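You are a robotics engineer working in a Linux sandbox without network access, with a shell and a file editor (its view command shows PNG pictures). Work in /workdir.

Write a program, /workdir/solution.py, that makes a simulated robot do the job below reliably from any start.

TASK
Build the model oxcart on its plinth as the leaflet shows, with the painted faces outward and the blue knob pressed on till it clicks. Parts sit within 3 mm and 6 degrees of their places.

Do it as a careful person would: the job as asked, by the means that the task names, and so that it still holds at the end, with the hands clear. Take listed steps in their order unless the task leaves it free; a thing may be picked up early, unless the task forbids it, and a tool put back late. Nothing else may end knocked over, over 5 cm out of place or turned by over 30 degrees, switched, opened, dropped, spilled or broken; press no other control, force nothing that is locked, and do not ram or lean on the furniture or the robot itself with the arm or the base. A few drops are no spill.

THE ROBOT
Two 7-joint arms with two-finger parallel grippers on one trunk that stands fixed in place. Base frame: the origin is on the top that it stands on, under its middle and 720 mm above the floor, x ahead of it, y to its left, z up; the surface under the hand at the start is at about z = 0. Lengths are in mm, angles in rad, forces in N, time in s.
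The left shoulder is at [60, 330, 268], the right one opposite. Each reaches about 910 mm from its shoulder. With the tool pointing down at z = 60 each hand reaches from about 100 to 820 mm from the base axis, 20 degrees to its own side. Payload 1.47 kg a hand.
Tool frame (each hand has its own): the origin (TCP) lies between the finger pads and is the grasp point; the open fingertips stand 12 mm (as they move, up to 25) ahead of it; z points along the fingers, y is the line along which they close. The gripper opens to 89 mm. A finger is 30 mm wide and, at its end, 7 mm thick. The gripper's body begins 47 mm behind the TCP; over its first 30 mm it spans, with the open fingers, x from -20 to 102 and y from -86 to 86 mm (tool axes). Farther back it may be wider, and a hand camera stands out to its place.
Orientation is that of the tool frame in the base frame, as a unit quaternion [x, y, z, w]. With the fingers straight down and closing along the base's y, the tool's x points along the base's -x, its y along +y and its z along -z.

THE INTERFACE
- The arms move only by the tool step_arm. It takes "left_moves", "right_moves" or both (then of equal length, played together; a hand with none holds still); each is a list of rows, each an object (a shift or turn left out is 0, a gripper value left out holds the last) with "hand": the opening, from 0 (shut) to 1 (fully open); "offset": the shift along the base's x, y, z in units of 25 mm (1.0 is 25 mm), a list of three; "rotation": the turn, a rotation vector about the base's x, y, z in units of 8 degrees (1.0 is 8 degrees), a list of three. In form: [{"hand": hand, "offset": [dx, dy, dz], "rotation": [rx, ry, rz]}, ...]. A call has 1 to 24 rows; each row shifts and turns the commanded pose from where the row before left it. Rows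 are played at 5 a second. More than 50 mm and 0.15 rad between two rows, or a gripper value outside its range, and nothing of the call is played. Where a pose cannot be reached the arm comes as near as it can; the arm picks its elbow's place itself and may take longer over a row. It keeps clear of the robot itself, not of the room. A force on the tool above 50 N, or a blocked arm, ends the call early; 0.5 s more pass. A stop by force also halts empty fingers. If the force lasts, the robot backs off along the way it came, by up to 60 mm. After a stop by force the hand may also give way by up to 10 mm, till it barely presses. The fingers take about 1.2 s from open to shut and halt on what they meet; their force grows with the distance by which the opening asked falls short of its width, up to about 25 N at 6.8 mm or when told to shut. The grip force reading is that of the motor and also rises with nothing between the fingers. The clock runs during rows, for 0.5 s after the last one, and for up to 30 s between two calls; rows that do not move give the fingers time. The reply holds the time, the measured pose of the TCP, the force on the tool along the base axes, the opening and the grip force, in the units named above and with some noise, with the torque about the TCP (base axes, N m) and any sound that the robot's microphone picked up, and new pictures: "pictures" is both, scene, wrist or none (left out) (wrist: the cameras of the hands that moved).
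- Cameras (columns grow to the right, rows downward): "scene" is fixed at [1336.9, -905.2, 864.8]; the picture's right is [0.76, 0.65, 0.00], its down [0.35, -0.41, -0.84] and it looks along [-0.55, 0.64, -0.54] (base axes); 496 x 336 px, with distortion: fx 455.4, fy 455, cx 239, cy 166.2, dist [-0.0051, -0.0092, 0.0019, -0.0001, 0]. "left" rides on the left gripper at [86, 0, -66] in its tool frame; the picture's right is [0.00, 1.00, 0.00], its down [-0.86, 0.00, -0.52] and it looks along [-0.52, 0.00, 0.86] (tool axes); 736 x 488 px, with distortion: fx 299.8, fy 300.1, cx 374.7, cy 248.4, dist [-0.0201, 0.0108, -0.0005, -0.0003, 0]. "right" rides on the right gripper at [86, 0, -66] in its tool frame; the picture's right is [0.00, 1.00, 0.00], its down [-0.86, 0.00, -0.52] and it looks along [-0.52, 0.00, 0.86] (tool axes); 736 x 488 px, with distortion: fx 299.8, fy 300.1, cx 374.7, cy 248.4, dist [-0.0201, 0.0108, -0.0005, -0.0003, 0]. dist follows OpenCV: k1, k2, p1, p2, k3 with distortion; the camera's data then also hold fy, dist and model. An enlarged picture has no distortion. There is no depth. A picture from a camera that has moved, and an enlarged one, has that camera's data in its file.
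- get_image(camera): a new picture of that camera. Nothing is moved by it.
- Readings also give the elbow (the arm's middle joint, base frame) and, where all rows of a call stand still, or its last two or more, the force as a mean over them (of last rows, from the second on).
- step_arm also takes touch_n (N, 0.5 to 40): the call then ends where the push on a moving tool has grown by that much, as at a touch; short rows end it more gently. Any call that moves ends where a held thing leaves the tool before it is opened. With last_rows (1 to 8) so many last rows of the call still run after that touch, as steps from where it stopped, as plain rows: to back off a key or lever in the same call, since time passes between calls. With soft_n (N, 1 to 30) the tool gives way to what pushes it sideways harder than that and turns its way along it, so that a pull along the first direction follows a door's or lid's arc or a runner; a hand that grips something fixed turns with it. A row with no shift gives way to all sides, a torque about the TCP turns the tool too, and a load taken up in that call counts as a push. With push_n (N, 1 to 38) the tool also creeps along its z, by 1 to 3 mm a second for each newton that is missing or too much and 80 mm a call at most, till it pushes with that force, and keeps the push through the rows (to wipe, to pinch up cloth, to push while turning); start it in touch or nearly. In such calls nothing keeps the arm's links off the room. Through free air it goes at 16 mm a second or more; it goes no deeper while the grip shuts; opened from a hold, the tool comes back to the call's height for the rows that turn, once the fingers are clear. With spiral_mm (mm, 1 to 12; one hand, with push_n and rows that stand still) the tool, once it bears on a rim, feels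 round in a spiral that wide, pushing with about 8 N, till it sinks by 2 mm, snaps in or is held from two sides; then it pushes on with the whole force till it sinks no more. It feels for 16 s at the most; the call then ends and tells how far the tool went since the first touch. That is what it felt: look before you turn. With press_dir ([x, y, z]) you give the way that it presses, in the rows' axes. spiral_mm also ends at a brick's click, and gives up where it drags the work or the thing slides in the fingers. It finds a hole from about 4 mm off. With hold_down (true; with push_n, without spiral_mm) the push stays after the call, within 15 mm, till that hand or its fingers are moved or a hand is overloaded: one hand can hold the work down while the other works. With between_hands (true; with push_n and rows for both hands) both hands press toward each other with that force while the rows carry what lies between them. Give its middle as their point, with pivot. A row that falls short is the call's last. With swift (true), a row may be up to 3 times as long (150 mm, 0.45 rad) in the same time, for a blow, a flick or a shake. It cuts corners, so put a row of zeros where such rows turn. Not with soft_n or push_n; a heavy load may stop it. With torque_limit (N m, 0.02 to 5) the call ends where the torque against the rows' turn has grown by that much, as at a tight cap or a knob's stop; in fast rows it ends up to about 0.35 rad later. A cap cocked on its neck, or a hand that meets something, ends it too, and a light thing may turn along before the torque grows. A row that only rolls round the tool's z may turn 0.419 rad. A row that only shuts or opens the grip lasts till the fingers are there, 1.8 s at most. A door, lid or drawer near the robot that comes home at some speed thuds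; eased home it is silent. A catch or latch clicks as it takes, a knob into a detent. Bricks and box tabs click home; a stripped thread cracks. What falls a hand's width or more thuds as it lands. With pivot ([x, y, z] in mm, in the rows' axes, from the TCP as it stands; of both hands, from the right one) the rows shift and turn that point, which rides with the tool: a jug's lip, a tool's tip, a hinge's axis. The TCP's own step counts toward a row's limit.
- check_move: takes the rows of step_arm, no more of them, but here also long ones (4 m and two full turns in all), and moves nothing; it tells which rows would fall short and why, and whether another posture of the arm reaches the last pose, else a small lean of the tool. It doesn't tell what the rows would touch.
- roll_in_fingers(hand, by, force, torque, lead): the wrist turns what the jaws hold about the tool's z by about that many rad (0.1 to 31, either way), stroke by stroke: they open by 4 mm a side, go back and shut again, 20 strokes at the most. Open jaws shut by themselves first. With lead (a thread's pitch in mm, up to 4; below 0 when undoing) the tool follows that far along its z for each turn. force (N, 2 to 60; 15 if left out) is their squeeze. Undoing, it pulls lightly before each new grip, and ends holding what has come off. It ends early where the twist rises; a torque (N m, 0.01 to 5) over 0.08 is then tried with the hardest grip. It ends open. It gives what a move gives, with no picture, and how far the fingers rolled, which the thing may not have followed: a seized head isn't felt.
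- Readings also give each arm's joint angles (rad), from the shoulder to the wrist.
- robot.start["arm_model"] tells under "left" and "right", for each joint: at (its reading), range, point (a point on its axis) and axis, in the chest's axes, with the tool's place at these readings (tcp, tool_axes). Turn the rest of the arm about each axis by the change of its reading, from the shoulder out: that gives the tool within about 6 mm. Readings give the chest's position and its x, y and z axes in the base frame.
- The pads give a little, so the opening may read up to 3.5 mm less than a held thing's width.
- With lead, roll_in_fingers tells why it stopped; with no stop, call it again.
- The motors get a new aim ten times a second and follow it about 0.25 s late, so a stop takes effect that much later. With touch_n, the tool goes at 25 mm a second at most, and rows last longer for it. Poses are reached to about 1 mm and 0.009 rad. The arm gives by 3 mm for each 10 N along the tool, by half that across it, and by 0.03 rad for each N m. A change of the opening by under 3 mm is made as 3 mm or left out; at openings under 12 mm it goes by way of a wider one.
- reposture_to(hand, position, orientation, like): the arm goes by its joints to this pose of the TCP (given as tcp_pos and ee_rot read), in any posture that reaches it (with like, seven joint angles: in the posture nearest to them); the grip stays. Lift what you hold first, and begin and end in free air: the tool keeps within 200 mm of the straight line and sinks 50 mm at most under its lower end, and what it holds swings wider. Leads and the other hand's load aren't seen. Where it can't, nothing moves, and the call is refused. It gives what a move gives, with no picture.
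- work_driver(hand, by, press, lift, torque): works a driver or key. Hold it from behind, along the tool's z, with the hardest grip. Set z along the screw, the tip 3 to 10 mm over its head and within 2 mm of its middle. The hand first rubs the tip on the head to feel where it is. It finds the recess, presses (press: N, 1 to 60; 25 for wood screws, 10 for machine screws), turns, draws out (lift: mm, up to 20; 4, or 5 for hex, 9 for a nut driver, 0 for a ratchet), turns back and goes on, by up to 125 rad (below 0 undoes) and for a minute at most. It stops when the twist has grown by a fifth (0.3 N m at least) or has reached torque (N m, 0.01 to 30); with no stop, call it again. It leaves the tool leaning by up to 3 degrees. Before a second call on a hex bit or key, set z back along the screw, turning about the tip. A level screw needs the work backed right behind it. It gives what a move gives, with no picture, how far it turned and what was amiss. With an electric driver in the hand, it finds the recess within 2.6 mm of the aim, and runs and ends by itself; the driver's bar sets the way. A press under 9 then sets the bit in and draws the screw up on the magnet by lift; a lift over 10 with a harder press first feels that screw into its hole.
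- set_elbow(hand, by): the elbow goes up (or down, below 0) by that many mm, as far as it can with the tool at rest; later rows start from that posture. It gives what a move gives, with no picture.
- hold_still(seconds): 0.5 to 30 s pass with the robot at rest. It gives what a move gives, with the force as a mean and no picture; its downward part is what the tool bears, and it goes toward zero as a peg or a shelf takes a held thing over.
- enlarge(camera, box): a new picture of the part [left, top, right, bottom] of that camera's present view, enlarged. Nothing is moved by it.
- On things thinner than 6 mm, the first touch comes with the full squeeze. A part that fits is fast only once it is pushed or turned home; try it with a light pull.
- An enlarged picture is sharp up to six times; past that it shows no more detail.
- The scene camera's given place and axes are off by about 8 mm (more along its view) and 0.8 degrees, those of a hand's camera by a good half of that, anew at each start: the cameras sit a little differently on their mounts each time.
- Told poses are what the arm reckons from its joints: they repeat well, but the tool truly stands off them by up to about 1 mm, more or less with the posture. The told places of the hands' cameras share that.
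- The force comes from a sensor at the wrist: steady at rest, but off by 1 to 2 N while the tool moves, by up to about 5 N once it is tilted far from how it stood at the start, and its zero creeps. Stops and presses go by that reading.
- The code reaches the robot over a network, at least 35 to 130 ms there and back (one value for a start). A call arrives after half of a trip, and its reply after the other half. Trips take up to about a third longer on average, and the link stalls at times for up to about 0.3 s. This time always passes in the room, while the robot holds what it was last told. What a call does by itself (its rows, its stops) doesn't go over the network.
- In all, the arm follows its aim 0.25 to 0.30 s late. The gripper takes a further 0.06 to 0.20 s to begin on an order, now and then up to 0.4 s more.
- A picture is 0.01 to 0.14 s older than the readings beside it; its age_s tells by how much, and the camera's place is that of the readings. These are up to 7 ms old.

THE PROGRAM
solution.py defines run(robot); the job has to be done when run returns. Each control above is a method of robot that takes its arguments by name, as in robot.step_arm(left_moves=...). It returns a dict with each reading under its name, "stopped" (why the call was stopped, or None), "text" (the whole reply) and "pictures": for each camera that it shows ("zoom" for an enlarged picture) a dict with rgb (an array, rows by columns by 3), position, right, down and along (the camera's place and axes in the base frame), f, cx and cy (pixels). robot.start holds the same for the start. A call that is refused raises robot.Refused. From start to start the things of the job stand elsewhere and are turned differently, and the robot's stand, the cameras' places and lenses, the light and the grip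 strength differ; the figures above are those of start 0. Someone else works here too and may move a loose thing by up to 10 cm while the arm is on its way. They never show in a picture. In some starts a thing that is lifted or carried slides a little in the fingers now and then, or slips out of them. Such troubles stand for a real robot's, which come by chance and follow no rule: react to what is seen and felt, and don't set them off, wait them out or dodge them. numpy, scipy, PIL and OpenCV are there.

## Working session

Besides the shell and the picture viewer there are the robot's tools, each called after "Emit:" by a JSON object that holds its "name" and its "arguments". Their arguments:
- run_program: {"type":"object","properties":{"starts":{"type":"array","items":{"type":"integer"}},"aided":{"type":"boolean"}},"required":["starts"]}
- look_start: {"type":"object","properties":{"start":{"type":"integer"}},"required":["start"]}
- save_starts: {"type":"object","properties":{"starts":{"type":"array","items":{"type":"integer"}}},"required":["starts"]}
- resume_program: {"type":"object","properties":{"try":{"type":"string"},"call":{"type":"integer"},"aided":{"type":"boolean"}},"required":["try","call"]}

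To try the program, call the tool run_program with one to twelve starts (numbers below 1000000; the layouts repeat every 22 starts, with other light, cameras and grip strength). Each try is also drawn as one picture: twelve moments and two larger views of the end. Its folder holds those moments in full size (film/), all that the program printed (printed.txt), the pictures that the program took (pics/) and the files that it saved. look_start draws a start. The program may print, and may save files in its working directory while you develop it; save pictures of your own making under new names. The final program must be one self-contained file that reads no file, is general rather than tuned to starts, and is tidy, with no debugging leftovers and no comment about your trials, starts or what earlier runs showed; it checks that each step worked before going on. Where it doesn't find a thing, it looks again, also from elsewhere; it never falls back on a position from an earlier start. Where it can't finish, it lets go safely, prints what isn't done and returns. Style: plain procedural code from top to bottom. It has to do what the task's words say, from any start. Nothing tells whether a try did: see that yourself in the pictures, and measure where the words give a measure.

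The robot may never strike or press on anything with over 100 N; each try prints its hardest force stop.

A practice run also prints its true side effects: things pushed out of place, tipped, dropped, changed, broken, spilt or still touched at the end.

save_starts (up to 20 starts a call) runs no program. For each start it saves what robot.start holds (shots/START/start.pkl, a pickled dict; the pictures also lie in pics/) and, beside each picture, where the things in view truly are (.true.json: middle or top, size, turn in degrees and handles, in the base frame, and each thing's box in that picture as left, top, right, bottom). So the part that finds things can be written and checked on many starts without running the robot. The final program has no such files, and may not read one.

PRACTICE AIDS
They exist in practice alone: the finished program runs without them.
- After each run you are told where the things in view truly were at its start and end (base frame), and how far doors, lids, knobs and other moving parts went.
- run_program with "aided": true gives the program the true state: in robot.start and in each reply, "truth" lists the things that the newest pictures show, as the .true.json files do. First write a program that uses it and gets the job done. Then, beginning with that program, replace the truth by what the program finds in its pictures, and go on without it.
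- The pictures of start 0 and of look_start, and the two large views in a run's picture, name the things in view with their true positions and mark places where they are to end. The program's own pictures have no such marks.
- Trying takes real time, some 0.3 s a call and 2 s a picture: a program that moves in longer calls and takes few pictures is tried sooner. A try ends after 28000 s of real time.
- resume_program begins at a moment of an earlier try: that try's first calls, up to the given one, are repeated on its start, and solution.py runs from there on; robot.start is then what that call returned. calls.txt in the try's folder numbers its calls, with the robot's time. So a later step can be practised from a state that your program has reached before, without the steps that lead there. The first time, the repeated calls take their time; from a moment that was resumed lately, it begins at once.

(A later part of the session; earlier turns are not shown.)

Emit:
{"name": "run_program", "arguments": {"starts": [0,1,2,3,4,7,9,13,14,19], "aided": true}}

```text
start 0: the program ran to its end; ended at 61 s after 39 calls; force stops 0; side effects: none; picture: runs/006_start0/film.png
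truly, at the start (base frame, mm): dark plinth middle [472.0, -18.0, 37.0], turned 88.0 degrees; red chassis middle [488.0, -289.0, 40.0], turned 92.0 degrees; painted wheel middle [513.0, -373.0, 63.0], turned -178.0 degrees; brass linchpin middle [664.0, -118.0, 21.0], turned -145.0 degrees; painted wheel middle [507.0, -202.0, 63.0], turned 2.0 degrees; brass linchpin middle [678.0, -12.0, 21.0], turned -22.0 degrees; cart floor middle [447.0, 161.0, 21.0], turned 90.0 degrees; painted cart side middle [450.0, 268.0, 50.0], turned -90.0 degrees; painted cart side middle [450.0, 313.0, 50.0], turned 90.0 degrees; painted end gate middle [414.0, 363.0, 37.0], turned -180.0 degrees; painted end gate middle [514.0, 364.0, 37.0], turned -180.0 degrees; little coffee sack middle [454.0, 473.0, 37.0], turned -59.0 degrees; little coffee sack middle [603.0, 411.0, 40.0], turned -154.0 degrees; yellow tie bar middle [561.0, 186.0, 14.0], turned 90.0 degrees; yellow tie bar middle [603.0, 186.0, 14.0], turned 90.0 degrees; green yoke middle [648.0, 186.0, 20.0], turned 90.0 degrees
truly, at the end (base frame, mm): dark plinth middle [472.0, -18.0, 37.0], turned 88.0 degrees; red chassis middle [488.0, -289.0, 40.0], turned 92.0 degrees; painted wheel middle [513.0, -373.0, 63.0], turned -178.0 degrees; brass linchpin middle [664.0, -118.0, 21.0], turned -145.0 degrees; painted wheel middle [507.0, -202.0, 63.0], turned 2.0 degrees; brass linchpin middle [678.0, -12.0, 21.0], turned -22.0 degrees; cart floor middle [447.0, 161.0, 21.0], turned 90.0 degrees; painted cart side middle [450.0, 268.0, 50.0], turned -90.0 degrees; painted cart side middle [450.0, 313.0, 50.0], turned 90.0 degrees; painted end gate middle [414.0, 363.0, 37.0], turned -180.0 degrees; painted end gate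 middle [514.0, 364.0, 37.0], turned -180.0 degrees; little coffee sack middle [454.0, 473.0, 37.0], turned -59.0 degrees; little coffee sack middle [603.0, 411.0, 40.0], turned -154.0 degrees; yellow tie bar middle [561.0, 186.0, 14.0], turned 90.0 degrees; yellow tie bar middle [603.0, 186.0, 14.0], turned 90.0 degrees; green yoke middle [648.0, 186.0, 20.0], turned 90.0 degrees
1] dt 2.8 None
right repo [480.9 -49.2 285.6] err [ 0.45 -0.43  0.35] [ 0.2   0.19 -0.19] dq [-0.07 -0.    0.07 -0.   -0.01  0.    0.01] q [ 0.52  0.14  0.    1.7   0.17  1.36 -1.97] dt 1.7 None
right repo [ 480.4 -165.6  272.8] err [ 0.4  -0.34  0.09] [-0.14 -0.09 -0.07] dq [-0.02  0.    0.02 -0.   -0.    0.    0.  ] q [ 0.45 -0.03  0.    1.94 -0.16  1.31 -1.07] dt 2.0 None
right repo [ 551.7 -415.8  278.1] err [ 0.12  0.31 -0.44] [0.06 0.27 0.03] dq [ 0.03  0.   -0.04 -0.01  0.01  0.01 -0.01] q [-0.24  0.37  0.    1.39  0.13  1.71 -2.77] dt 2.9 None
right repo [ 485.4 -373.8  283.1] err [-0.15 -0.07 -0.18] [-0.22 -0.13 -0.13] dq [ 0.01 -0.   -0.01  0.   -0.   -0.    0.01] q [-0.1  -0.17  0.    2.06 -0.    1.25 -0.28] dt 3.8 None
right repo [ 500.1 -358.6  264.6] err [ 0.1  -0.41  0.32] [ 0.11 -0.02  0.16] dq [-0.01 -0.    0.01 -0.    0.    0.   -0.01] q [-0.19 -0.08  0.    2.04  0.27  1.25  1.29] dt 2.8 None
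right repo [479.9 -67.5 285.2] err [ 0.67 -1.03 -0.15] [-0.18  0.13 -0.07] dq [-0.4   0.01  0.4  -0.   -0.01  0.01  0.01] q [ 0.6   0.03  0.    1.85 -0.09  1.23  1.24] dt 2.7 None
right repo [ 380.2 -479.8  329.9] err [ 0.2  0.2 -0.1] [-0.08 -0.08 -0.  ] dq [ 0. -0. -0.  0. -0. -0.  0.] q [-0.44 -0.43  0.    2.16 -0.    1.41 -2.01] dt 5.5 None
left repo [480.   47.8 284.6] err [-0.45 -0.97 -0.65] [ 0.14  0.17 -0.24] dq [-0.03  0.    0.04 -0.   -0.01  0.    0.  ] q [ 0.52  0.14  0.    1.7   0.17  1.36 -1.97] dt 2.0 None
left repo [480.4 165.4 272.6] err [ 0.4   0.14 -0.11] [ 0.06  0.01 -0.08] dq [ 0.02  0.   -0.02 -0.   -0.    0.   -0.  ] q [ 0.45 -0.03  0.    1.94 -0.16  1.31 -1.07] dt 2.1 None
left repo [551.6 416.2 278.6] err [0.02 0.09 0.06] [-0.05 -0.08  0.12] dq [-0.02 -0.    0.02  0.   -0.   -0.    0.01] q [-0.24  0.37  0.    1.39  0.13  1.71 -2.77] dt 3.0 None
left repo [485.5 373.9 283.1] err [-0.05  0.17 -0.18] [-0.24 -0.09  0.02] dq [ 0.01 -0.   -0.01  0.    0.    0.   -0.  ] q [-0.1  -0.17  0.    2.06 -0.    1.25 -0.28] dt 3.9 None
left repo [499.7 358.1 264. ] err [-0.3  -0.09 -0.28] [-0.11 -0.02 -0.16] dq [-0. -0.  0.  0.  0.  0. -0.] q [-0.19 -0.08  0.    2.04  0.27  1.25  1.28] dt 2.7 None
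left repo [479.   67.6 285.6] err [-0.23  1.13  0.25] [-0.04 -0.3  -0.06] dq [-0.4  -0.01  0.4   0.01 -0.01 -0.    0.01] q [ 0.6   0.03  0.    1.85 -0.09  1.23  1.24] dt 2.7 None
left repo [380.1 480.  329.7] err [ 0.1  0.  -0.3] [0.   0.16 0.16] dq [-0.01 -0.    0.01 -0.    0.    0.    0.  ] q [-0.44 -0.42  0.    2.16 -0.    1.41 -2.01] dt 5.5 None

start 1: the program ran to its end; ended at 60 s after 39 calls; force stops 0; side effects: none; picture: runs/006_start1/film.png
truly, at the start (base frame, mm): dark plinth middle [490.0, -78.0, 37.0], turned 92.0 degrees; red chassis middle [477.0, -354.0, 40.0], turned 86.0 degrees; painted wheel middle [493.0, -441.0, 63.0], turned 176.0 degrees; brass linchpin middle [652.0, -228.0, 29.0], turned -172.0 degrees; painted wheel middle [505.0, -270.0, 63.0], turned -4.0 degrees; brass linchpin middle [654.0, -14.0, 21.0], turned -42.0 degrees; cart floor middle [437.0, 130.0, 21.0], turned 90.0 degrees; painted cart side middle [440.0, 238.0, 50.0], turned -90.0 degrees; painted cart side middle [440.0, 282.0, 50.0], turned 90.0 degrees; painted end gate middle [405.0, 333.0, 37.0], turned 180.0 degrees; painted end gate middle [505.0, 333.0, 37.0], turned 180.0 degrees; little coffee sack middle [257.0, 363.0, 37.0], turned 76.0 degrees; little coffee sack middle [451.0, 398.0, 37.0], turned -169.0 degrees; yellow tie bar middle [321.0, 264.0, 6.0], turned 82.0 degrees; yellow tie bar middle [670.0, 411.0, 6.0], turned -69.0 degrees; green yoke middle [652.0, 184.0, 20.0], turned -93.0 degrees
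truly, at the end (base frame, mm): dark plinth middle [490.0, -78.0, 37.0], turned 92.0 degrees; red chassis middle [477.0, -354.0, 40.0], turned 86.0 degrees; painted wheel middle [493.0, -441.0, 63.0], turned 176.0 degrees; brass linchpin middle [652.0, -228.0, 29.0], turned -172.0 degrees; painted wheel middle [505.0, -270.0, 63.0], turned -4.0 degrees; brass linchpin middle [654.0, -14.0, 21.0], turned -42.0 degrees; cart floor middle [437.0, 130.0, 21.0], turned 90.0 degrees; painted cart side middle [440.0, 238.0, 50.0], turned -90.0 degrees; painted cart side middle [440.0, 282.0, 50.0], turned 90.0 degrees; painted end gate middle [405.0, 333.0, 37.0], turned 180.0 degrees; painted end gate middle [505.0, 333.0, 37.0], turned 180.0 degrees; little coffee sack middle [257.0, 363.0, 37.0], turned 76.0 degrees; little coffee sack middle [451.0, 398.0, 37.0], turned -169.0 degrees; yellow tie bar middle [321.0, 264.0, 6.0], turned 82.0 degrees; yellow tie bar middle [670.0, 411.0, 6.0], turned -69.0 degrees; green yoke middle [652.0, 184.0, 20.0], turned -93.0 degrees
2.5 None
right repo [480.2 -48.8 285.6] err [-0.25 -0.03  0.35] [-0.15  0.19 -0.01] dq [-0.01  0.    0.01 -0.   -0.    0.    0.  ] q [ 0.52  0.14  0.    1.7   0.17  1.36 -1.97] dt 1.6 None
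right repo [ 479.9 -165.8  272.6] err [-0.1  -0.54 -0.11] [ 0.02 -0.1  -0.24] dq [ 0.04 -0.   -0.04  0.   -0.   -0.    0.  ] q [ 0.45 -0.03  0.    1.94 -0.16  1.31 -1.07] dt 2.0 None
right repo [ 551.5 -416.2  278.9] err [-0.08 -0.09  0.36] [-0.2  -0.12 -0.09] dq [ 0.   -0.   -0.    0.01 -0.   -0.    0.  ] q [-0.24  0.37  0.    1.39  0.13  1.71 -2.77] dt 2.9 None
right repo [ 485.6 -373.9  283.7] err [ 0.05 -0.17  0.42] [ 0.03 -0.34 -0.13] dq [ 0.03 -0.   -0.03  0.   -0.   -0.    0.01] q [-0.1  -0.17  0.    2.06 -0.    1.25 -0.28] dt 3.8 None
right repo [ 499.8 -358.5  264. ] err [-0.2  -0.31 -0.28] [-0.05  0.02 -0.16] dq [ 0.02 -0.   -0.02  0.   -0.   -0.    0.01] q [-0.19 -0.09  0.    2.04  0.27  1.25  1.28] dt 2.7 None
right repo [480.1 -67.6 285. ] err [ 0.87 -1.13 -0.35] [-0.23  0.02  0.15] dq [-0.38  0.    0.38 -0.   -0.02  0.    0.01] q [ 0.6   0.03  0.    1.85 -0.09  1.23  1.24] dt 2.6 None
right repo [ 380.3 -479.8  330. ] err [0.3 0.2 0. ] [-0.16 -0.   -0.  ] dq [ 0.  0. -0. -0. -0. -0.  0.] q [-0.44 -0.43  0.    2.16 -0.    1.41 -2.01] dt 5.5 None
left repo [480.4  50.1 285. ] err [-0.05  1.33 -0.25] [ 0.07 -0.21  0.15] dq [-0.02 -0.    0.02  0.01 -0.   -0.01  0.  ] q [ 0.51  0.14  0.    1.7   0.17  1.36 -1.97] dt 2.6 None
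left repo [479.6 166.  272.4] err [-0.4   0.74 -0.31] [-0.18 -0.06 -0.25] dq [ 0.03 -0.   -0.03  0.01  0.   -0.   -0.  ] q [ 0.45 -0.03  0.    1.94 -0.16  1.31 -1.07] dt 2.7 None
left repo [551.7 416.4 278.5] err [ 0.12  0.29 -0.04] [-0.01  0.17  0.09] dq [ 0.  0. -0. -0. -0.  0. -0.] q [-0.24  0.37  0.    1.39  0.13  1.71 -2.77] dt 2.8 None
left repo [485.3 373.9 283.4] err [-0.25  0.17  0.12] [-0.11  0.01 -0.1 ] dq [ 0.03 -0.   -0.03  0.   -0.   -0.    0.  ] q [-0.1  -0.17  0.    2.06 -0.    1.25 -0.28] dt 3.7 None
left repo [500.2 358.4 264.2] err [ 0.2   0.21 -0.08] [-0.29 -0.01 -0.08] dq [ 0.01  0.   -0.01 -0.    0.    0.   -0.  ] q [-0.19 -0.09  0.    2.04  0.27  1.25  1.28] dt 2.6 None
left repo [479.1  65.1 286. ] err [-0.13 -1.37  0.65] [ 0.15 -0.12 -0.05] dq [-0.38  0.    0.39 -0.   -0.02  0.    0.01] q [ 0.6   0.03  0.    1.85 -0.09  1.23  1.24] dt 1.8 None
left repo [379.9 480.1 329.9] err [-0.1  0.1 -0.1] [ 0.16 -0.   -0.32] dq [-0.   -0.    0.01  0.   -0.   -0.   -0.  ] q [-0.44 -0.43  0.    2.16 -0.    1.41 -2.01] dt 4.5 None

start 2: the program ran to its end; ended at 60 s after 39 calls; force stops 0; side effects: none; picture: runs/006_start2/film.png
truly, at the start (base frame, mm): dark plinth middle [482.0, -70.0, 37.0], turned 90.0 degrees; red chassis middle [479.0, -351.0, 40.0], turned 87.0 degrees; painted wheel middle [496.0, -437.0, 63.0], turned 177.0 degrees; brass linchpin middle [534.0, -498.0, 21.0], turned 126.0 degrees; painted wheel middle [506.0, -267.0, 63.0], turned -3.0 degrees; brass linchpin middle [641.0, -414.0, 29.0], turned -101.0 degrees; cart floor middle [426.0, 125.0, 21.0], turned 87.0 degrees; painted cart side middle [434.0, 233.0, 50.0], turned -93.0 degrees; painted cart side middle [436.0, 277.0, 50.0], turned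 87.0 degrees; painted end gate middle [404.0, 330.0, 37.0], turned 177.0 degrees; painted end gate middle [504.0, 325.0, 37.0], turned 177.0 degrees; little coffee sack middle [625.0, 75.0, 45.0], turned -93.0 degrees; little coffee sack middle [599.0, 432.0, 37.0], turned 118.0 degrees; yellow tie bar middle [541.0, 145.0, 14.0], turned 87.0 degrees; yellow tie bar middle [648.0, 187.0, 14.0], turned 79.0 degrees; green yoke middle [323.0, 420.0, 12.0], turned 16.0 degrees
truly, at the end (base frame, mm): dark plinth middle [482.0, -70.0, 37.0], turned 90.0 degrees; red chassis middle [479.0, -351.0, 40.0], turned 87.0 degrees; painted wheel middle [496.0, -437.0, 63.0], turned 177.0 degrees; brass linchpin middle [534.0, -498.0, 21.0], turned 126.0 degrees; painted wheel middle [506.0, -267.0, 63.0], turned -3.0 degrees; brass linchpin middle [641.0, -414.0, 29.0], turned -101.0 degrees; cart floor middle [426.0, 125.0, 21.0], turned 87.0 degrees; painted cart side middle [434.0, 233.0, 50.0], turned -93.0 degrees; painted cart side middle [436.0, 277.0, 50.0], turned 87.0 degrees; painted end gate middle [404.0, 330.0, 37.0], turned 177.0 degrees; painted end gate middle [504.0, 325.0, 37.0], turned 177.0 degrees; little coffee sack middle [625.0, 75.0, 45.0], turned -93.0 degrees; little coffee sack middle [599.0, 432.0, 37.0], turned 118.0 degrees; yellow tie bar middle [541.0, 145.0, 14.0], turned 87.0 degrees; yellow tie bar middle [648.0, 187.0, 14.0], turned 79.0 degrees; green yoke middle [323.0, 420.0, 12.0], turned 16.0 degrees
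80.9 -48.5 285.2] err [ 0.45  0.27 -0.05] [-0.21  0.1  -0.27] dq [-0.09  0.    0.1  -0.   -0.02 -0.    0.02] q [ 0.52  0.14  0.    1.7   0.17  1.36 -1.97] dt 1.6 None
right repo [ 480.5 -165.9  272.5] err [ 0.5  -0.64 -0.21] [ 0.26  0.15 -0.09] dq [-0.04  0.    0.04 -0.    0.01  0.   -0.  ] q [ 0.45 -0.03  0.    1.94 -0.16  1.31 -1.07] dt 2.1 None
right repo [ 551.  -416.1  278.4] err [-0.58  0.01 -0.14] [-0.19 -0.15  0.05] dq [ 0.01 -0.   -0.01  0.01  0.   -0.   -0.  ] q [-0.24  0.37  0.    1.39  0.13  1.71 -2.77] dt 3.0 None
right repo [ 485.  -373.5  283.5] err [-0.55  0.23  0.22] [ 0.02 -0.23 -0.13] dq [ 0.04 -0.01 -0.04  0.   -0.   -0.    0.01] q [-0.1  -0.17  0.    2.06 -0.    1.25 -0.28] dt 3.8 None
right repo [ 499.4 -358.6  264.1] err [-0.6  -0.41 -0.18] [0.03 0.08 0.01] dq [ 0.02 -0.   -0.02  0.   -0.    0.   -0.  ] q [-0.19 -0.08  0.    2.04  0.27  1.25  1.29] dt 2.8 None
right repo [479.3 -67.4 285.5] err [ 0.07 -0.93  0.15] [-0.07 -0.26  0.06] dq [-0.37 -0.    0.38  0.01 -0.01 -0.    0.01] q [ 0.6   0.03  0.    1.85 -0.09  1.23  1.24] dt 2.7 None
right repo [ 379.7 -480.3  330. ] err [-0.3 -0.3  0. ] [0.16 0.   0.08] dq [-0.01 -0.    0.01 -0.    0.01  0.   -0.01] q [-0.44 -0.43  0.    2.16 -0.    1.41 -2.01] dt 5.6 None
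left repo [480.6  50.5 285.1] err [ 0.15  1.73 -0.15] [-0.16  0.08  0.15] dq [-0.13 -0.    0.13  0.   -0.01 -0.    0.01] q [ 0.52  0.14  0.    1.7   0.17  1.36 -1.97] dt 2.7 None
left repo [479.8 164.6 272.6] err [-0.2  -0.66 -0.11] [-0.34  0.09 -0.07] dq [-0.08 -0.    0.07 -0.    0.01 -0.   -0.01] q [ 0.45 -0.03  0.    1.94 -0.16  1.31 -1.07] dt 2.8 None
left repo [551.3 416.1 278.7] err [-0.28 -0.01  0.16] [-0.01  0.05 -0.12] dq [ 0.02 -0.   -0.02  0.    0.01  0.   -0.01] q [-0.24  0.37  0.    1.39  0.13  1.71 -2.77] dt 2.9 None
left repo [485.9 373.1 283.2] err [ 0.35 -0.63 -0.08] [0.02 0.23 0.02] dq [-0.01  0.    0.01 -0.    0.    0.    0.  ] q [-0.1  -0.17  0.    2.06 -0.    1.25 -0.28] dt 3.9 None
left repo [500.5 357.2 264.3] err [ 0.5  -0.99  0.02] [ 0.21 -0.    0.  ] dq [-0.03 -0.    0.03  0.    0.   -0.    0.  ] q [-0.19 -0.08  0.    2.04  0.27  1.25  1.28] dt 2.8 None
left repo [479.4  64.8 285.2] err [ 0.17 -1.67 -0.15] [ 0.   -0.05 -0.05] dq [-0.42  0.01  0.43 -0.   -0.02  0.    0.01] q [ 0.6   0.03  0.    1.85 -0.09  1.23  1.24] dt 2.1 None
left repo [379.9 479.3 330.1] err [-0.1 -0.7  0.1] [ 0.    0.   -0.08] dq [-0.   -0.    0.01  0.    0.    0.   -0.  ] q [-0.44 -0.43  0.    2.16 -0.    1.41 -2.01] dt 4.7 None

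start 3: the program ran to its end; ended at 59 s after 39 calls; force stops 0; side effects: none; picture: runs/006_start3/film.png
truly, at the start (base frame, mm): dark plinth middle [512.0, -65.0, 37.0], turned -90.0 degrees; red chassis middle [465.0, -330.0, 40.0], turned 91.0 degrees; painted wheel middle [488.0, -415.0, 63.0], turned -179.0 degrees; brass linchpin middle [632.0, -518.0, 21.0], turned -53.0 degrees; painted wheel middle [486.0, -244.0, 63.0], turned 1.0 degrees; brass linchpin middle [576.0, -463.0, 29.0], turned -163.0 degrees; cart floor middle [428.0, 123.0, 21.0], turned 89.0 degrees; painted cart side middle [433.0, 231.0, 50.0], turned -91.0 degrees; painted cart side middle [434.0, 275.0, 50.0], turned 89.0 degrees; painted end gate middle [400.0, 327.0, 37.0], turned 179.0 degrees; painted end gate middle [500.0, 325.0, 37.0], turned 179.0 degrees; little coffee sack middle [644.0, 234.0, 45.0], turned 177.0 degrees; little coffee sack middle [666.0, 382.0, 37.0], turned -29.0 degrees; yellow tie bar middle [542.0, 146.0, 14.0], turned 89.0 degrees; yellow tie bar middle [584.0, 145.0, 14.0], turned 89.0 degrees; green yoke middle [497.0, 432.0, 12.0], turned -11.0 degrees
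truly, at the end (base frame, mm): dark plinth middle [512.0, -65.0, 37.0], turned -90.0 degrees; red chassis middle [465.0, -330.0, 40.0], turned 91.0 degrees; painted wheel middle [488.0, -415.0, 63.0], turned -179.0 degrees; brass linchpin middle [632.0, -518.0, 21.0], turned -53.0 degrees; painted wheel middle [486.0, -244.0, 63.0], turned 1.0 degrees; brass linchpin middle [576.0, -463.0, 29.0], turned -163.0 degrees; cart floor middle [428.0, 123.0, 21.0], turned 89.0 degrees; painted cart side middle [433.0, 231.0, 50.0], turned -91.0 degrees; painted cart side middle [434.0, 275.0, 50.0], turned 89.0 degrees; painted end gate middle [400.0, 327.0, 37.0], turned 179.0 degrees; painted end gate middle [500.0, 325.0, 37.0], turned 179.0 degrees; little coffee sack middle [644.0, 234.0, 45.0], turned 177.0 degrees; little coffee sack middle [666.0, 382.0, 37.0], turned -29.0 degrees; yellow tie bar middle [542.0, 146.0, 14.0], turned 89.0 degrees; yellow tie bar middle [584.0, 145.0, 14.0], turned 89.0 degrees; green yoke middle [497.0, 432.0, 12.0], turned -11.0 degrees
dt 2.7 None
right repo [480.5 -48.6 285. ] err [ 0.05  0.17 -0.25] [ 0.17  0.07 -0.04] dq [-0.02 -0.    0.02  0.   -0.   -0.    0.  ] q [ 0.52  0.14  0.    1.7   0.17  1.36 -1.97] dt 1.9 None
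right repo [ 479.5 -165.4  272.2] err [-0.5  -0.14 -0.51] [ 0.01 -0.08  0.01] dq [ 0.04 -0.   -0.04  0.01 -0.   -0.    0.  ] q [ 0.45 -0.03  0.    1.94 -0.16  1.31 -1.07] dt 1.9 None
right repo [ 551.4 -416.5  278.8] err [-0.18 -0.39  0.26] [ 0.22  0.1  -0.13] dq [-0.01  0.    0.02 -0.   -0.    0.    0.  ] q [-0.24  0.37  0.    1.39  0.13  1.71 -2.77] dt 2.8 None
right repo [ 485.9 -373.6  283.1] err [ 0.35  0.13 -0.18] [-0.1  -0.12 -0.02] dq [ 0.02 -0.   -0.02  0.   -0.   -0.    0.01] q [-0.1  -0.17  0.    2.06 -0.    1.25 -0.28] dt 3.7 None
right repo [ 499.6 -358.3  264.3] err [-0.4  -0.11  0.02] [0.03 0.24 0.03] dq [ 0.    0.   -0.   -0.   -0.    0.01  0.  ] q [-0.19 -0.09  0.    2.04  0.27  1.25  1.28] dt 2.6 None
right repo [479.4 -67.6 285.6] err [ 0.17 -1.13  0.25] [-0.04 -0.16  0.06] dq [-0.39  0.    0.39  0.   -0.01  0.    0.01] q [ 0.6   0.03  0.    1.85 -0.09  1.23  1.24] dt 2.6 None
right repo [ 380.4 -479.4  329.9] err [ 0.4  0.6 -0.1] [ 0.    0.   -0.16] dq [ 0.01  0.   -0.01  0.   -0.   -0.    0.01] q [-0.44 -0.43  0.    2.16 -0.    1.41 -2.01] dt 5.4 None
left repo [480.3  47.5 285.2] err [-0.15 -1.27 -0.05] [ 0.12 -0.06  0.03] dq [-0.03  0.    0.03  0.   -0.01 -0.    0.  ] q [ 0.52  0.14  0.    1.7   0.17  1.36 -1.97] dt 1.8 None
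left repo [479.6 165.7 272.6] err [-0.4   0.44 -0.11] [-0.1  -0.15 -0.09] dq [ 0.02 -0.   -0.02  0.01  0.   -0.   -0.  ] q [ 0.45 -0.03  0.    1.94 -0.16  1.31 -1.07] dt 1.9 None
left repo [551.7 415.6 278.7] err [ 0.12 -0.51  0.16] [ 0.03 -0.08 -0.15] dq [ 0.03 -0.   -0.04  0.    0.01 -0.   -0.01] q [-0.24  0.37  0.    1.4   0.13  1.71 -2.77] dt 2.8 None
left repo [485.2 373.5 283.6] err [-0.35 -0.23  0.32] [0.   0.   0.24] dq [ 0. -0. -0. -0. -0.  0.  0.] q [-0.1  -0.17  0.    2.06  0.    1.25 -0.28] dt 3.7 None
left repo [499.7 358.2 264.6] err [-0.3   0.01  0.32] [-0.11 -0.14  0.18] dq [-0.01 -0.    0.01  0.    0.   -0.    0.  ] q [-0.19 -0.09  0.    2.04  0.27  1.25  1.28] dt 2.6 None
left repo [480.1  66.9 284.9] err [ 0.87  0.43 -0.45] [-0.03  0.06 -0.16] dq [-0.4   0.    0.41 -0.   -0.01 -0.    0.01] q [ 0.6   0.03  0.    1.85 -0.09  1.23  1.24] dt 2.6 None
left repo [379.6 479.9 330.6] err [-0.4 -0.1  0.6] [ 0.08 -0.08  0.08] dq [ 0. -0. -0.  0. -0. -0.  0.] q [-0.44 -0.43  0.    2.16  0.    1.41 -2.01] dt 5.4 None

start 4: the program ran to its end; ended at 60 s after 39 calls; force stops 0; side effects: none; picture: runs/006_start4/film.png
truly, at the start (base frame, mm): dark plinth middle [490.0, -15.0, 37.0], turned 90.0 degrees; red chassis middle [485.0, -271.0, 40.0], turned 90.0 degrees; painted wheel middle [507.0, -356.0, 63.0], turned 180.0 degrees; brass linchpin middle [620.0, -469.0, 21.0], turned -67.0 degrees; painted wheel middle [508.0, -185.0, 63.0], turned 0.0 degrees; brass linchpin middle [702.0, -374.0, 21.0], turned -11.0 degrees; cart floor middle [437.0, 180.0, 21.0], turned 90.0 degrees; painted cart side middle [440.0, 288.0, 50.0], turned -90.0 degrees; painted cart side middle [440.0, 332.0, 50.0], turned 90.0 degrees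; painted end gate middle [405.0, 383.0, 37.0], turned -180.0 degrees; painted end gate middle [505.0, 383.0, 37.0], turned -180.0 degrees; little coffee sack middle [534.0, 457.0, 37.0], turned 92.0 degrees; little coffee sack middle [302.0, 448.0, 37.0], turned 171.0 degrees; yellow tie bar middle [682.0, 161.0, 6.0], turned 91.0 degrees; yellow tie bar middle [325.0, 86.0, 6.0], turned 82.0 degrees; green yoke middle [689.0, 339.0, 12.0], turned 100.0 degrees
truly, at the end (base frame, mm): dark plinth middle [490.0, -15.0, 37.0], turned 90.0 degrees; red chassis middle [485.0, -271.0, 40.0], turned 90.0 degrees; painted wheel middle [507.0, -356.0, 63.0], turned 180.0 degrees; brass linchpin middle [620.0, -469.0, 21.0], turned -67.0 degrees; painted wheel middle [508.0, -185.0, 63.0], turned 0.0 degrees; brass linchpin middle [702.0, -374.0, 21.0], turned -11.0 degrees; cart floor middle [437.0, 180.0, 21.0], turned 90.0 degrees; painted cart side middle [440.0, 288.0, 50.0], turned -90.0 degrees; painted cart side middle [440.0, 332.0, 50.0], turned 90.0 degrees; painted end gate middle [405.0, 383.0, 37.0], turned -180.0 degrees; painted end gate middle [505.0, 383.0, 37.0], turned -180.0 degrees; little coffee sack middle [534.0, 457.0, 37.0], turned 92.0 degrees; little coffee sack middle [302.0, 448.0, 37.0], turned 171.0 degrees; yellow tie bar middle [682.0, 161.0, 6.0], turned 91.0 degrees; yellow tie bar middle [325.0, 86.0, 6.0], turned 82.0 degrees; green yoke middle [689.0, 339.0, 12.0], turned 100.0 degrees
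1] dt 5.6 None
right repo [480.8 -49.4 285. ] err [ 0.35 -0.63 -0.25] [ 0.05  0.13 -0.29] dq [ 0.04 -0.   -0.05 -0.    0.01  0.   -0.  ] q [ 0.52  0.14  0.    1.7   0.17  1.36 -1.97] dt 1.5 None
right repo [ 479.5 -165.7  272.5] err [-0.5  -0.44 -0.21] [ 0.1  -0.15  0.09] dq [ 0.1  -0.   -0.1   0.01 -0.   -0.    0.  ] q [ 0.45 -0.03  0.    1.94 -0.16  1.31 -1.07] dt 2.0 None
right repo [ 551.7 -416.6  278.5] err [ 0.12 -0.49 -0.04] [0.05 0.15 0.13] dq [ 0.    0.01 -0.   -0.01  0.    0.01 -0.  ] q [-0.24  0.36  0.    1.4   0.13  1.71 -2.77] dt 2.8 None
right repo [ 485.7 -374.   283.5] err [ 0.15 -0.27  0.22] [ 0.    0.   -0.02] dq [ 0.03  0.   -0.03 -0.   -0.    0.    0.  ] q [-0.1  -0.17  0.    2.06 -0.    1.25 -0.28] dt 3.7 None
right repo [ 499.7 -358.2  264.7] err [-0.3  -0.01  0.42] [-0.21 -0.16 -0.02] dq [ 0.02 -0.   -0.01  0.   -0.   -0.    0.  ] q [-0.19 -0.09  0.    2.04  0.27  1.25  1.28] dt 2.7 None
right repo [479.5 -67.8 285. ] err [ 0.27 -1.33 -0.35] [-0.03 -0.16 -0.09] dq [-0.38 -0.    0.38  0.01 -0.01 -0.    0.01] q [ 0.6   0.03  0.    1.85 -0.09  1.23  1.24] dt 2.6 None
right repo [ 380.3 -479.8  329.9] err [ 0.3  0.2 -0.1] [-0.08 -0.08 -0.  ] dq [-0. -0.  0.  0.  0. -0. -0.] q [-0.44 -0.43  0.    2.16 -0.    1.41 -2.01] dt 5.4 None
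left repo [479.8  47.6 285.1] err [-0.65 -1.17 -0.15] [ 0.1  -0.08 -0.33] dq [-0.01  0.    0.02  0.   -0.   -0.    0.  ] q [ 0.52  0.14  0.    1.7   0.17  1.36 -1.97] dt 1.9 None
left repo [480.4 165.6 272.1] err [ 0.4   0.34 -0.61] [ 0.14 -0.12  0.4 ] dq [ 0.03  0.   -0.04 -0.   -0.    0.    0.01] q [ 0.45 -0.03  0.    1.94 -0.16  1.31 -1.07] dt 2.0 None
left repo [551.  416.4 278.9] err [-0.58  0.29  0.36] [-0.12  0.01 -0.1 ] dq [-0.01  0.    0.01 -0.   -0.    0.    0.  ] q [-0.24  0.36  0.    1.4   0.13  1.71 -2.77] dt 2.8 None
left repo [485.4 374.  283.3] err [-0.15  0.27  0.02] [0.01 0.11 0.02] dq [ 0.02  0.   -0.02 -0.   -0.    0.    0.  ] q [-0.1  -0.17  0.    2.06 -0.    1.25 -0.28] dt 3.7 None
left repo [500.4 358.2 264.6] err [0.4  0.01 0.32] [ 0.13  0.06 -0.17] dq [ 0.  0. -0. -0. -0.  0.  0.] q [-0.19 -0.09  0.    2.04  0.27  1.25  1.28] dt 2.7 None
left repo [479.1  66.2 285.5] err [-0.13 -0.27  0.15] [ 0.19  0.13 -0.04] dq [-0.39  0.01  0.39 -0.01 -0.02  0.01  0.01] q [ 0.6   0.03  0.    1.85 -0.09  1.23  1.24] dt 1.8 None
left repo [379.7 480.2 329.6] err [-0.3  0.2 -0.4] [-0.   -0.16 -0.16] dq [-0.01 -0.    0.01  0.    0.   -0.   -0.01] q [-0.44 -0.43  0.    2.16 -0.    1.41 -2.01] dt 4.6 None

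start 7: the program ran to its end; ended at 60 s after 39 calls; force stops 0; side effects: none; picture: runs/006_start7/film.png
truly, at the start (base frame, mm): dark plinth middle [476.0, -12.0, 37.0], turned 84.0 degrees; red chassis middle [490.0, -303.0, 40.0], turned 85.0 degrees; painted wheel middle [504.0, -390.0, 63.0], turned 175.0 degrees; brass linchpin middle [493.0, -150.0, 9.0], turned 169.0 degrees; painted wheel middle [519.0, -220.0, 63.0], turned -5.0 degrees; brass linchpin middle [694.0, -25.0, 21.0], turned -52.0 degrees; cart floor middle [437.0, 180.0, 21.0], turned 90.0 degrees; painted cart side middle [440.0, 288.0, 50.0], turned -90.0 degrees; painted cart side middle [440.0, 332.0, 50.0], turned 90.0 degrees; painted end gate middle [405.0, 383.0, 37.0], turned 180.0 degrees; painted end gate middle [505.0, 383.0, 37.0], turned 180.0 degrees; little coffee sack middle [319.0, 389.0, 37.0], turned -168.0 degrees; little coffee sack middle [685.0, 345.0, 37.0], turned -162.0 degrees; yellow tie bar middle [536.0, 450.0, 6.0], turned -18.0 degrees; yellow tie bar middle [375.0, 462.0, 6.0], turned -166.0 degrees; green yoke middle [640.0, 243.0, 20.0], turned 8.0 degrees
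truly, at the end (base frame, mm): dark plinth middle [476.0, -12.0, 37.0], turned 84.0 degrees; red chassis middle [490.0, -303.0, 40.0], turned 85.0 degrees; painted wheel middle [504.0, -390.0, 63.0], turned 175.0 degrees; brass linchpin middle [493.0, -150.0, 9.0], turned 169.0 degrees; painted wheel middle [519.0, -220.0, 63.0], turned -5.0 degrees; brass linchpin middle [694.0, -25.0, 21.0], turned -52.0 degrees; cart floor middle [437.0, 180.0, 21.0], turned 90.0 degrees; painted cart side middle [440.0, 288.0, 50.0], turned -90.0 degrees; painted cart side middle [440.0, 332.0, 50.0], turned 90.0 degrees; painted end gate middle [405.0, 383.0, 37.0], turned 180.0 degrees; painted end gate middle [505.0, 383.0, 37.0], turned 180.0 degrees; little coffee sack middle [319.0, 389.0, 37.0], turned -168.0 degrees; little coffee sack middle [685.0, 345.0, 37.0], turned -162.0 degrees; yellow tie bar middle [536.0, 450.0, 6.0], turned -18.0 degrees; yellow tie bar middle [375.0, 462.0, 6.0], turned -166.0 degrees; green yoke middle [640.0, 243.0, 20.0], turned 8.0 degrees
one
right repo [480.6 -48.7 285. ] err [ 0.15  0.07 -0.25] [-0.05  0.15 -0.02] dq [ 0.03  0.   -0.03 -0.    0.    0.   -0.  ] q [ 0.52  0.14  0.    1.7   0.17  1.36 -1.97] dt 1.6 None
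right repo [ 480.  -165.5  272.6] err [ 0.   -0.24 -0.11] [ 0.1  -0.02 -0.24] dq [ 0.08 -0.   -0.08  0.   -0.   -0.    0.01] q [ 0.45 -0.03  0.    1.94 -0.16  1.31 -1.07] dt 2.0 None
right repo [ 551.9 -416.5  278.2] err [ 0.32 -0.39 -0.34] [0.03 0.16 0.02] dq [-0.    0.    0.   -0.01 -0.    0.   -0.  ] q [-0.24  0.37  0.    1.39  0.13  1.71 -2.77] dt 2.9 None
right repo [ 485.5 -373.6  283. ] err [-0.05  0.13 -0.28] [ 0.01 -0.11 -0.24] dq [ 0.03 -0.   -0.03  0.   -0.   -0.    0.01] q [-0.1  -0.17  0.    2.06  0.    1.25 -0.28] dt 3.8 None
right repo [ 500.3 -358.1  264.6] err [0.3  0.09 0.32] [-0.05 -0.   -0.  ] dq [ 0.01 -0.   -0.01 -0.   -0.    0.    0.  ] q [-0.19 -0.09  0.    2.04  0.27  1.25  1.28] dt 2.8 None
right repo [479.1 -65.6 285.1] err [-0.13  0.87 -0.25] [-0.   -0.05  0.05] dq [-0.38  0.    0.39 -0.   -0.01 -0.    0.01] q [ 0.6   0.03  0.    1.85 -0.09  1.23  1.24] dt 1.9 None
right repo [ 379.7 -480.2  329.9] err [-0.3 -0.2 -0.1] [-0.08 -0.24 -0.16] dq [ 0.   -0.    0.    0.01 -0.   -0.    0.  ] q [-0.44 -0.42  0.    2.16  0.    1.41 -2.01] dt 4.7 None
left repo [481.4  49.5 285.1] err [ 0.95  0.73 -0.15] [0.09 0.04 0.03] dq [-0.03  0.    0.02 -0.   -0.01  0.    0.  ] q [ 0.52  0.14  0.    1.7   0.17  1.36 -1.97] dt 2.7 None
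left repo [481.  165.7 272.6] err [ 1.    0.44 -0.11] [ 0.07 -0.    0.  ] dq [ 0.03  0.   -0.03 -0.   -0.    0.   -0.  ] q [ 0.45 -0.03  0.    1.94 -0.16  1.31 -1.07] dt 2.1 None
left repo [551.7 416.  278.7] err [ 0.12 -0.11  0.16] [ 0.31 -0.09  0.07] dq [ 0.03 -0.   -0.04  0.    0.01 -0.   -0.01] q [-0.24  0.37  0.    1.39  0.13  1.71 -2.77] dt 3.7 None
left repo [485.8 373.8 283. ] err [ 0.25  0.07 -0.28] [ 0.11 -0.01 -0.1 ] dq [ 0.01 -0.   -0.01  0.   -0.   -0.    0.  ] q [-0.1  -0.17  0.    2.06  0.    1.25 -0.28] dt 3.8 None
left repo [500.3 358.1 264. ] err [ 0.3  -0.09 -0.28] [-0.19  0.06 -0.17] dq [-0.01  0.    0.01 -0.    0.    0.01 -0.  ] q [-0.19 -0.09  0.    2.04  0.27  1.25  1.28] dt 2.8 None
left repo [480.   67.9 284.8] err [ 0.77  1.43 -0.55] [ 0.33  0.06 -0.04] dq [-0.4   0.01  0.41 -0.   -0.02  0.    0.01] q [ 0.6   0.03  0.    1.85 -0.09  1.23  1.24] dt 2.7 None
left repo [380.3 480.8 330.3] err [0.3 0.8 0.3] [ 0.08 -0.08  0.16] dq [ 0. -0. -0. -0. -0. -0.  0.] q [-0.44 -0.43  0.    2.16  0.    1.41 -2.01] dt 5.5 None

start 9: the program ran to its end; ended at 59 s after 39 calls; force stops 0; side effects: none; picture: runs/006_start9/film.png
truly, at the start (base frame, mm): dark plinth middle [470.0, -89.0, 37.0], turned 90.0 degrees; red chassis middle [485.0, -345.0, 40.0], turned 90.0 degrees; painted wheel middle [508.0, -431.0, 63.0], turned 180.0 degrees; brass linchpin middle [490.0, -518.0, 21.0], turned 104.0 degrees; painted wheel middle [508.0, -260.0, 63.0], turned 0.0 degrees; brass linchpin middle [685.0, -211.0, 21.0], turned -34.0 degrees; cart floor middle [422.0, 124.0, 21.0], turned 88.0 degrees; painted cart side middle [429.0, 232.0, 50.0], turned -92.0 degrees; painted cart side middle [430.0, 276.0, 50.0], turned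 88.0 degrees; painted end gate middle [397.0, 328.0, 37.0], turned 178.0 degrees; painted end gate middle [497.0, 325.0, 37.0], turned 178.0 degrees; little coffee sack middle [356.0, 410.0, 37.0], turned 32.0 degrees; little coffee sack middle [626.0, 399.0, 23.0], turned 2.0 degrees; yellow tie bar middle [626.0, 266.0, 14.0], turned 6.0 degrees; yellow tie bar middle [579.0, 144.0, 14.0], turned 88.0 degrees; green yoke middle [685.0, 167.0, 8.0], turned 105.0 degrees
truly, at the end (base frame, mm): dark plinth middle [470.0, -89.0, 37.0], turned 90.0 degrees; red chassis middle [485.0, -345.0, 40.0], turned 90.0 degrees; painted wheel middle [508.0, -431.0, 63.0], turned 180.0 degrees; brass linchpin middle [490.0, -518.0, 21.0], turned 104.0 degrees; painted wheel middle [508.0, -260.0, 63.0], turned 0.0 degrees; brass linchpin middle [685.0, -211.0, 21.0], turned -34.0 degrees; cart floor middle [422.0, 124.0, 21.0], turned 88.0 degrees; painted cart side middle [429.0, 232.0, 50.0], turned -92.0 degrees; painted cart side middle [430.0, 276.0, 50.0], turned 88.0 degrees; painted end gate middle [397.0, 328.0, 37.0], turned 178.0 degrees; painted end gate middle [497.0, 325.0, 37.0], turned 178.0 degrees; little coffee sack middle [356.0, 410.0, 37.0], turned 32.0 degrees; little coffee sack middle [626.0, 399.0, 23.0], turned 2.0 degrees; yellow tie bar middle [626.0, 266.0, 14.0], turned 6.0 degrees; yellow tie bar middle [579.0, 144.0, 14.0], turned 88.0 degrees; green yoke middle [685.0, 167.0, 8.0], turned 105.0 degrees
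8 None
right repo [480.3 -48.7 285.4] err [-0.15  0.07  0.15] [-0.13 -0.06 -0.14] dq [-0.02 -0.    0.02 -0.   -0.01  0.    0.01] q [ 0.52  0.14  0.    1.7   0.17  1.36 -1.97] dt 2.0 None
right repo [ 479.5 -165.8  272.5] err [-0.5  -0.54 -0.21] [0.26 0.01 0.08] dq [ 0.03 -0.   -0.03  0.01  0.   -0.   -0.  ] q [ 0.45 -0.03  0.    1.94 -0.16  1.31 -1.07] dt 2.0 None
right repo [ 551.2 -416.6  278.4] err [-0.38 -0.49 -0.14] [ 0.07 -0.09 -0.01] dq [ 0.01 -0.   -0.01  0.01  0.   -0.   -0.  ] q [-0.24  0.37  0.    1.39  0.13  1.71 -2.77] dt 2.8 None
right repo [ 485.2 -374.   283.6] err [-0.35 -0.27  0.32] [ 0.    0.   -0.13] dq [ 0.04 -0.   -0.04  0.   -0.01 -0.    0.01] q [-0.1  -0.17  0.    2.06 -0.    1.25 -0.28] dt 3.7 None
right repo [ 500.1 -358.6  264. ] err [ 0.1  -0.41 -0.28] [-0.06  0.01 -0.08] dq [ 0.02 -0.   -0.02  0.   -0.   -0.    0.  ] q [-0.19 -0.09  0.    2.04  0.27  1.25  1.28] dt 2.7 None
right repo [479.3 -65.7 286. ] err [0.07 0.77 0.65] [-0.18  0.13 -0.07] dq [-0.37  0.01  0.38 -0.01 -0.02  0.01  0.01] q [ 0.6   0.03  0.    1.85 -0.09  1.23  1.24] dt 1.8 None
right repo [ 379.8 -479.7  330.1] err [-0.2  0.3  0.1] [-0.08 -0.08  0.16] dq [-0. -0.  0.  0.  0. -0. -0.] q [-0.44 -0.43  0.    2.16 -0.    1.41 -2.01] dt 4.6 None
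left repo [480.9  50.2 285. ] err [ 0.45  1.43 -0.25] [-0.04 -0.24  0.16] dq [-0.04 -0.    0.04  0.01 -0.01 -0.01  0.  ] q [ 0.52  0.14  0.    1.7   0.17  1.36 -1.97] dt 2.7 None
left repo [479.8 165.2 272.7] err [-0.2  -0.06 -0.01] [ 0.06 -0.17  0.07] dq [ 0.02 -0.   -0.02  0.   -0.   -0.    0.  ] q [ 0.45 -0.03  0.    1.94 -0.16  1.31 -1.07] dt 2.8 None
left repo [551.9 416.  278.7] err [ 0.32 -0.11  0.16] [0.1  0.2  0.07] dq [ 0.02  0.   -0.02 -0.01  0.    0.   -0.  ] q [-0.24  0.36  0.    1.4   0.13  1.71 -2.77] dt 2.8 None
left repo [485.3 373.2 283.9] err [-0.25 -0.53  0.62] [ 0.13  0.22 -0.1 ] dq [-0.02 -0.    0.02 -0.    0.    0.   -0.  ] q [-0.1  -0.17  0.    2.06  0.    1.25 -0.28] dt 3.7 None
left repo [499.7 358.3 264.7] err [-0.3   0.11  0.42] [-0.03  0.1   0.15] dq [-0.04 -0.    0.03  0.    0.    0.    0.  ] q [-0.19 -0.09  0.    2.04  0.27  1.25  1.28] dt 2.7 None
left repo [479.8  67.3 285.6] err [0.57 0.83 0.25] [0.21 0.01 0.21] dq [-0.42  0.    0.43 -0.   -0.02  0.    0.01] q [ 0.6   0.03  0.    1.85 -0.09  1.23  1.24] dt 2.6 None
left repo [380.3 480.4 329.8] err [ 0.3  0.4 -0.2] [-0.   -0.16 -0.16] dq [ 0.   -0.   -0.01  0.   -0.   -0.   -0.  ] q [-0.44 -0.43  0.    2.16  0.    1.41 -2.01] dt 4.6 None

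start 13: the program ran to its end; ended at 54 s after 39 calls; force stops 0; side effects: none; picture: runs/006_start13/film.png
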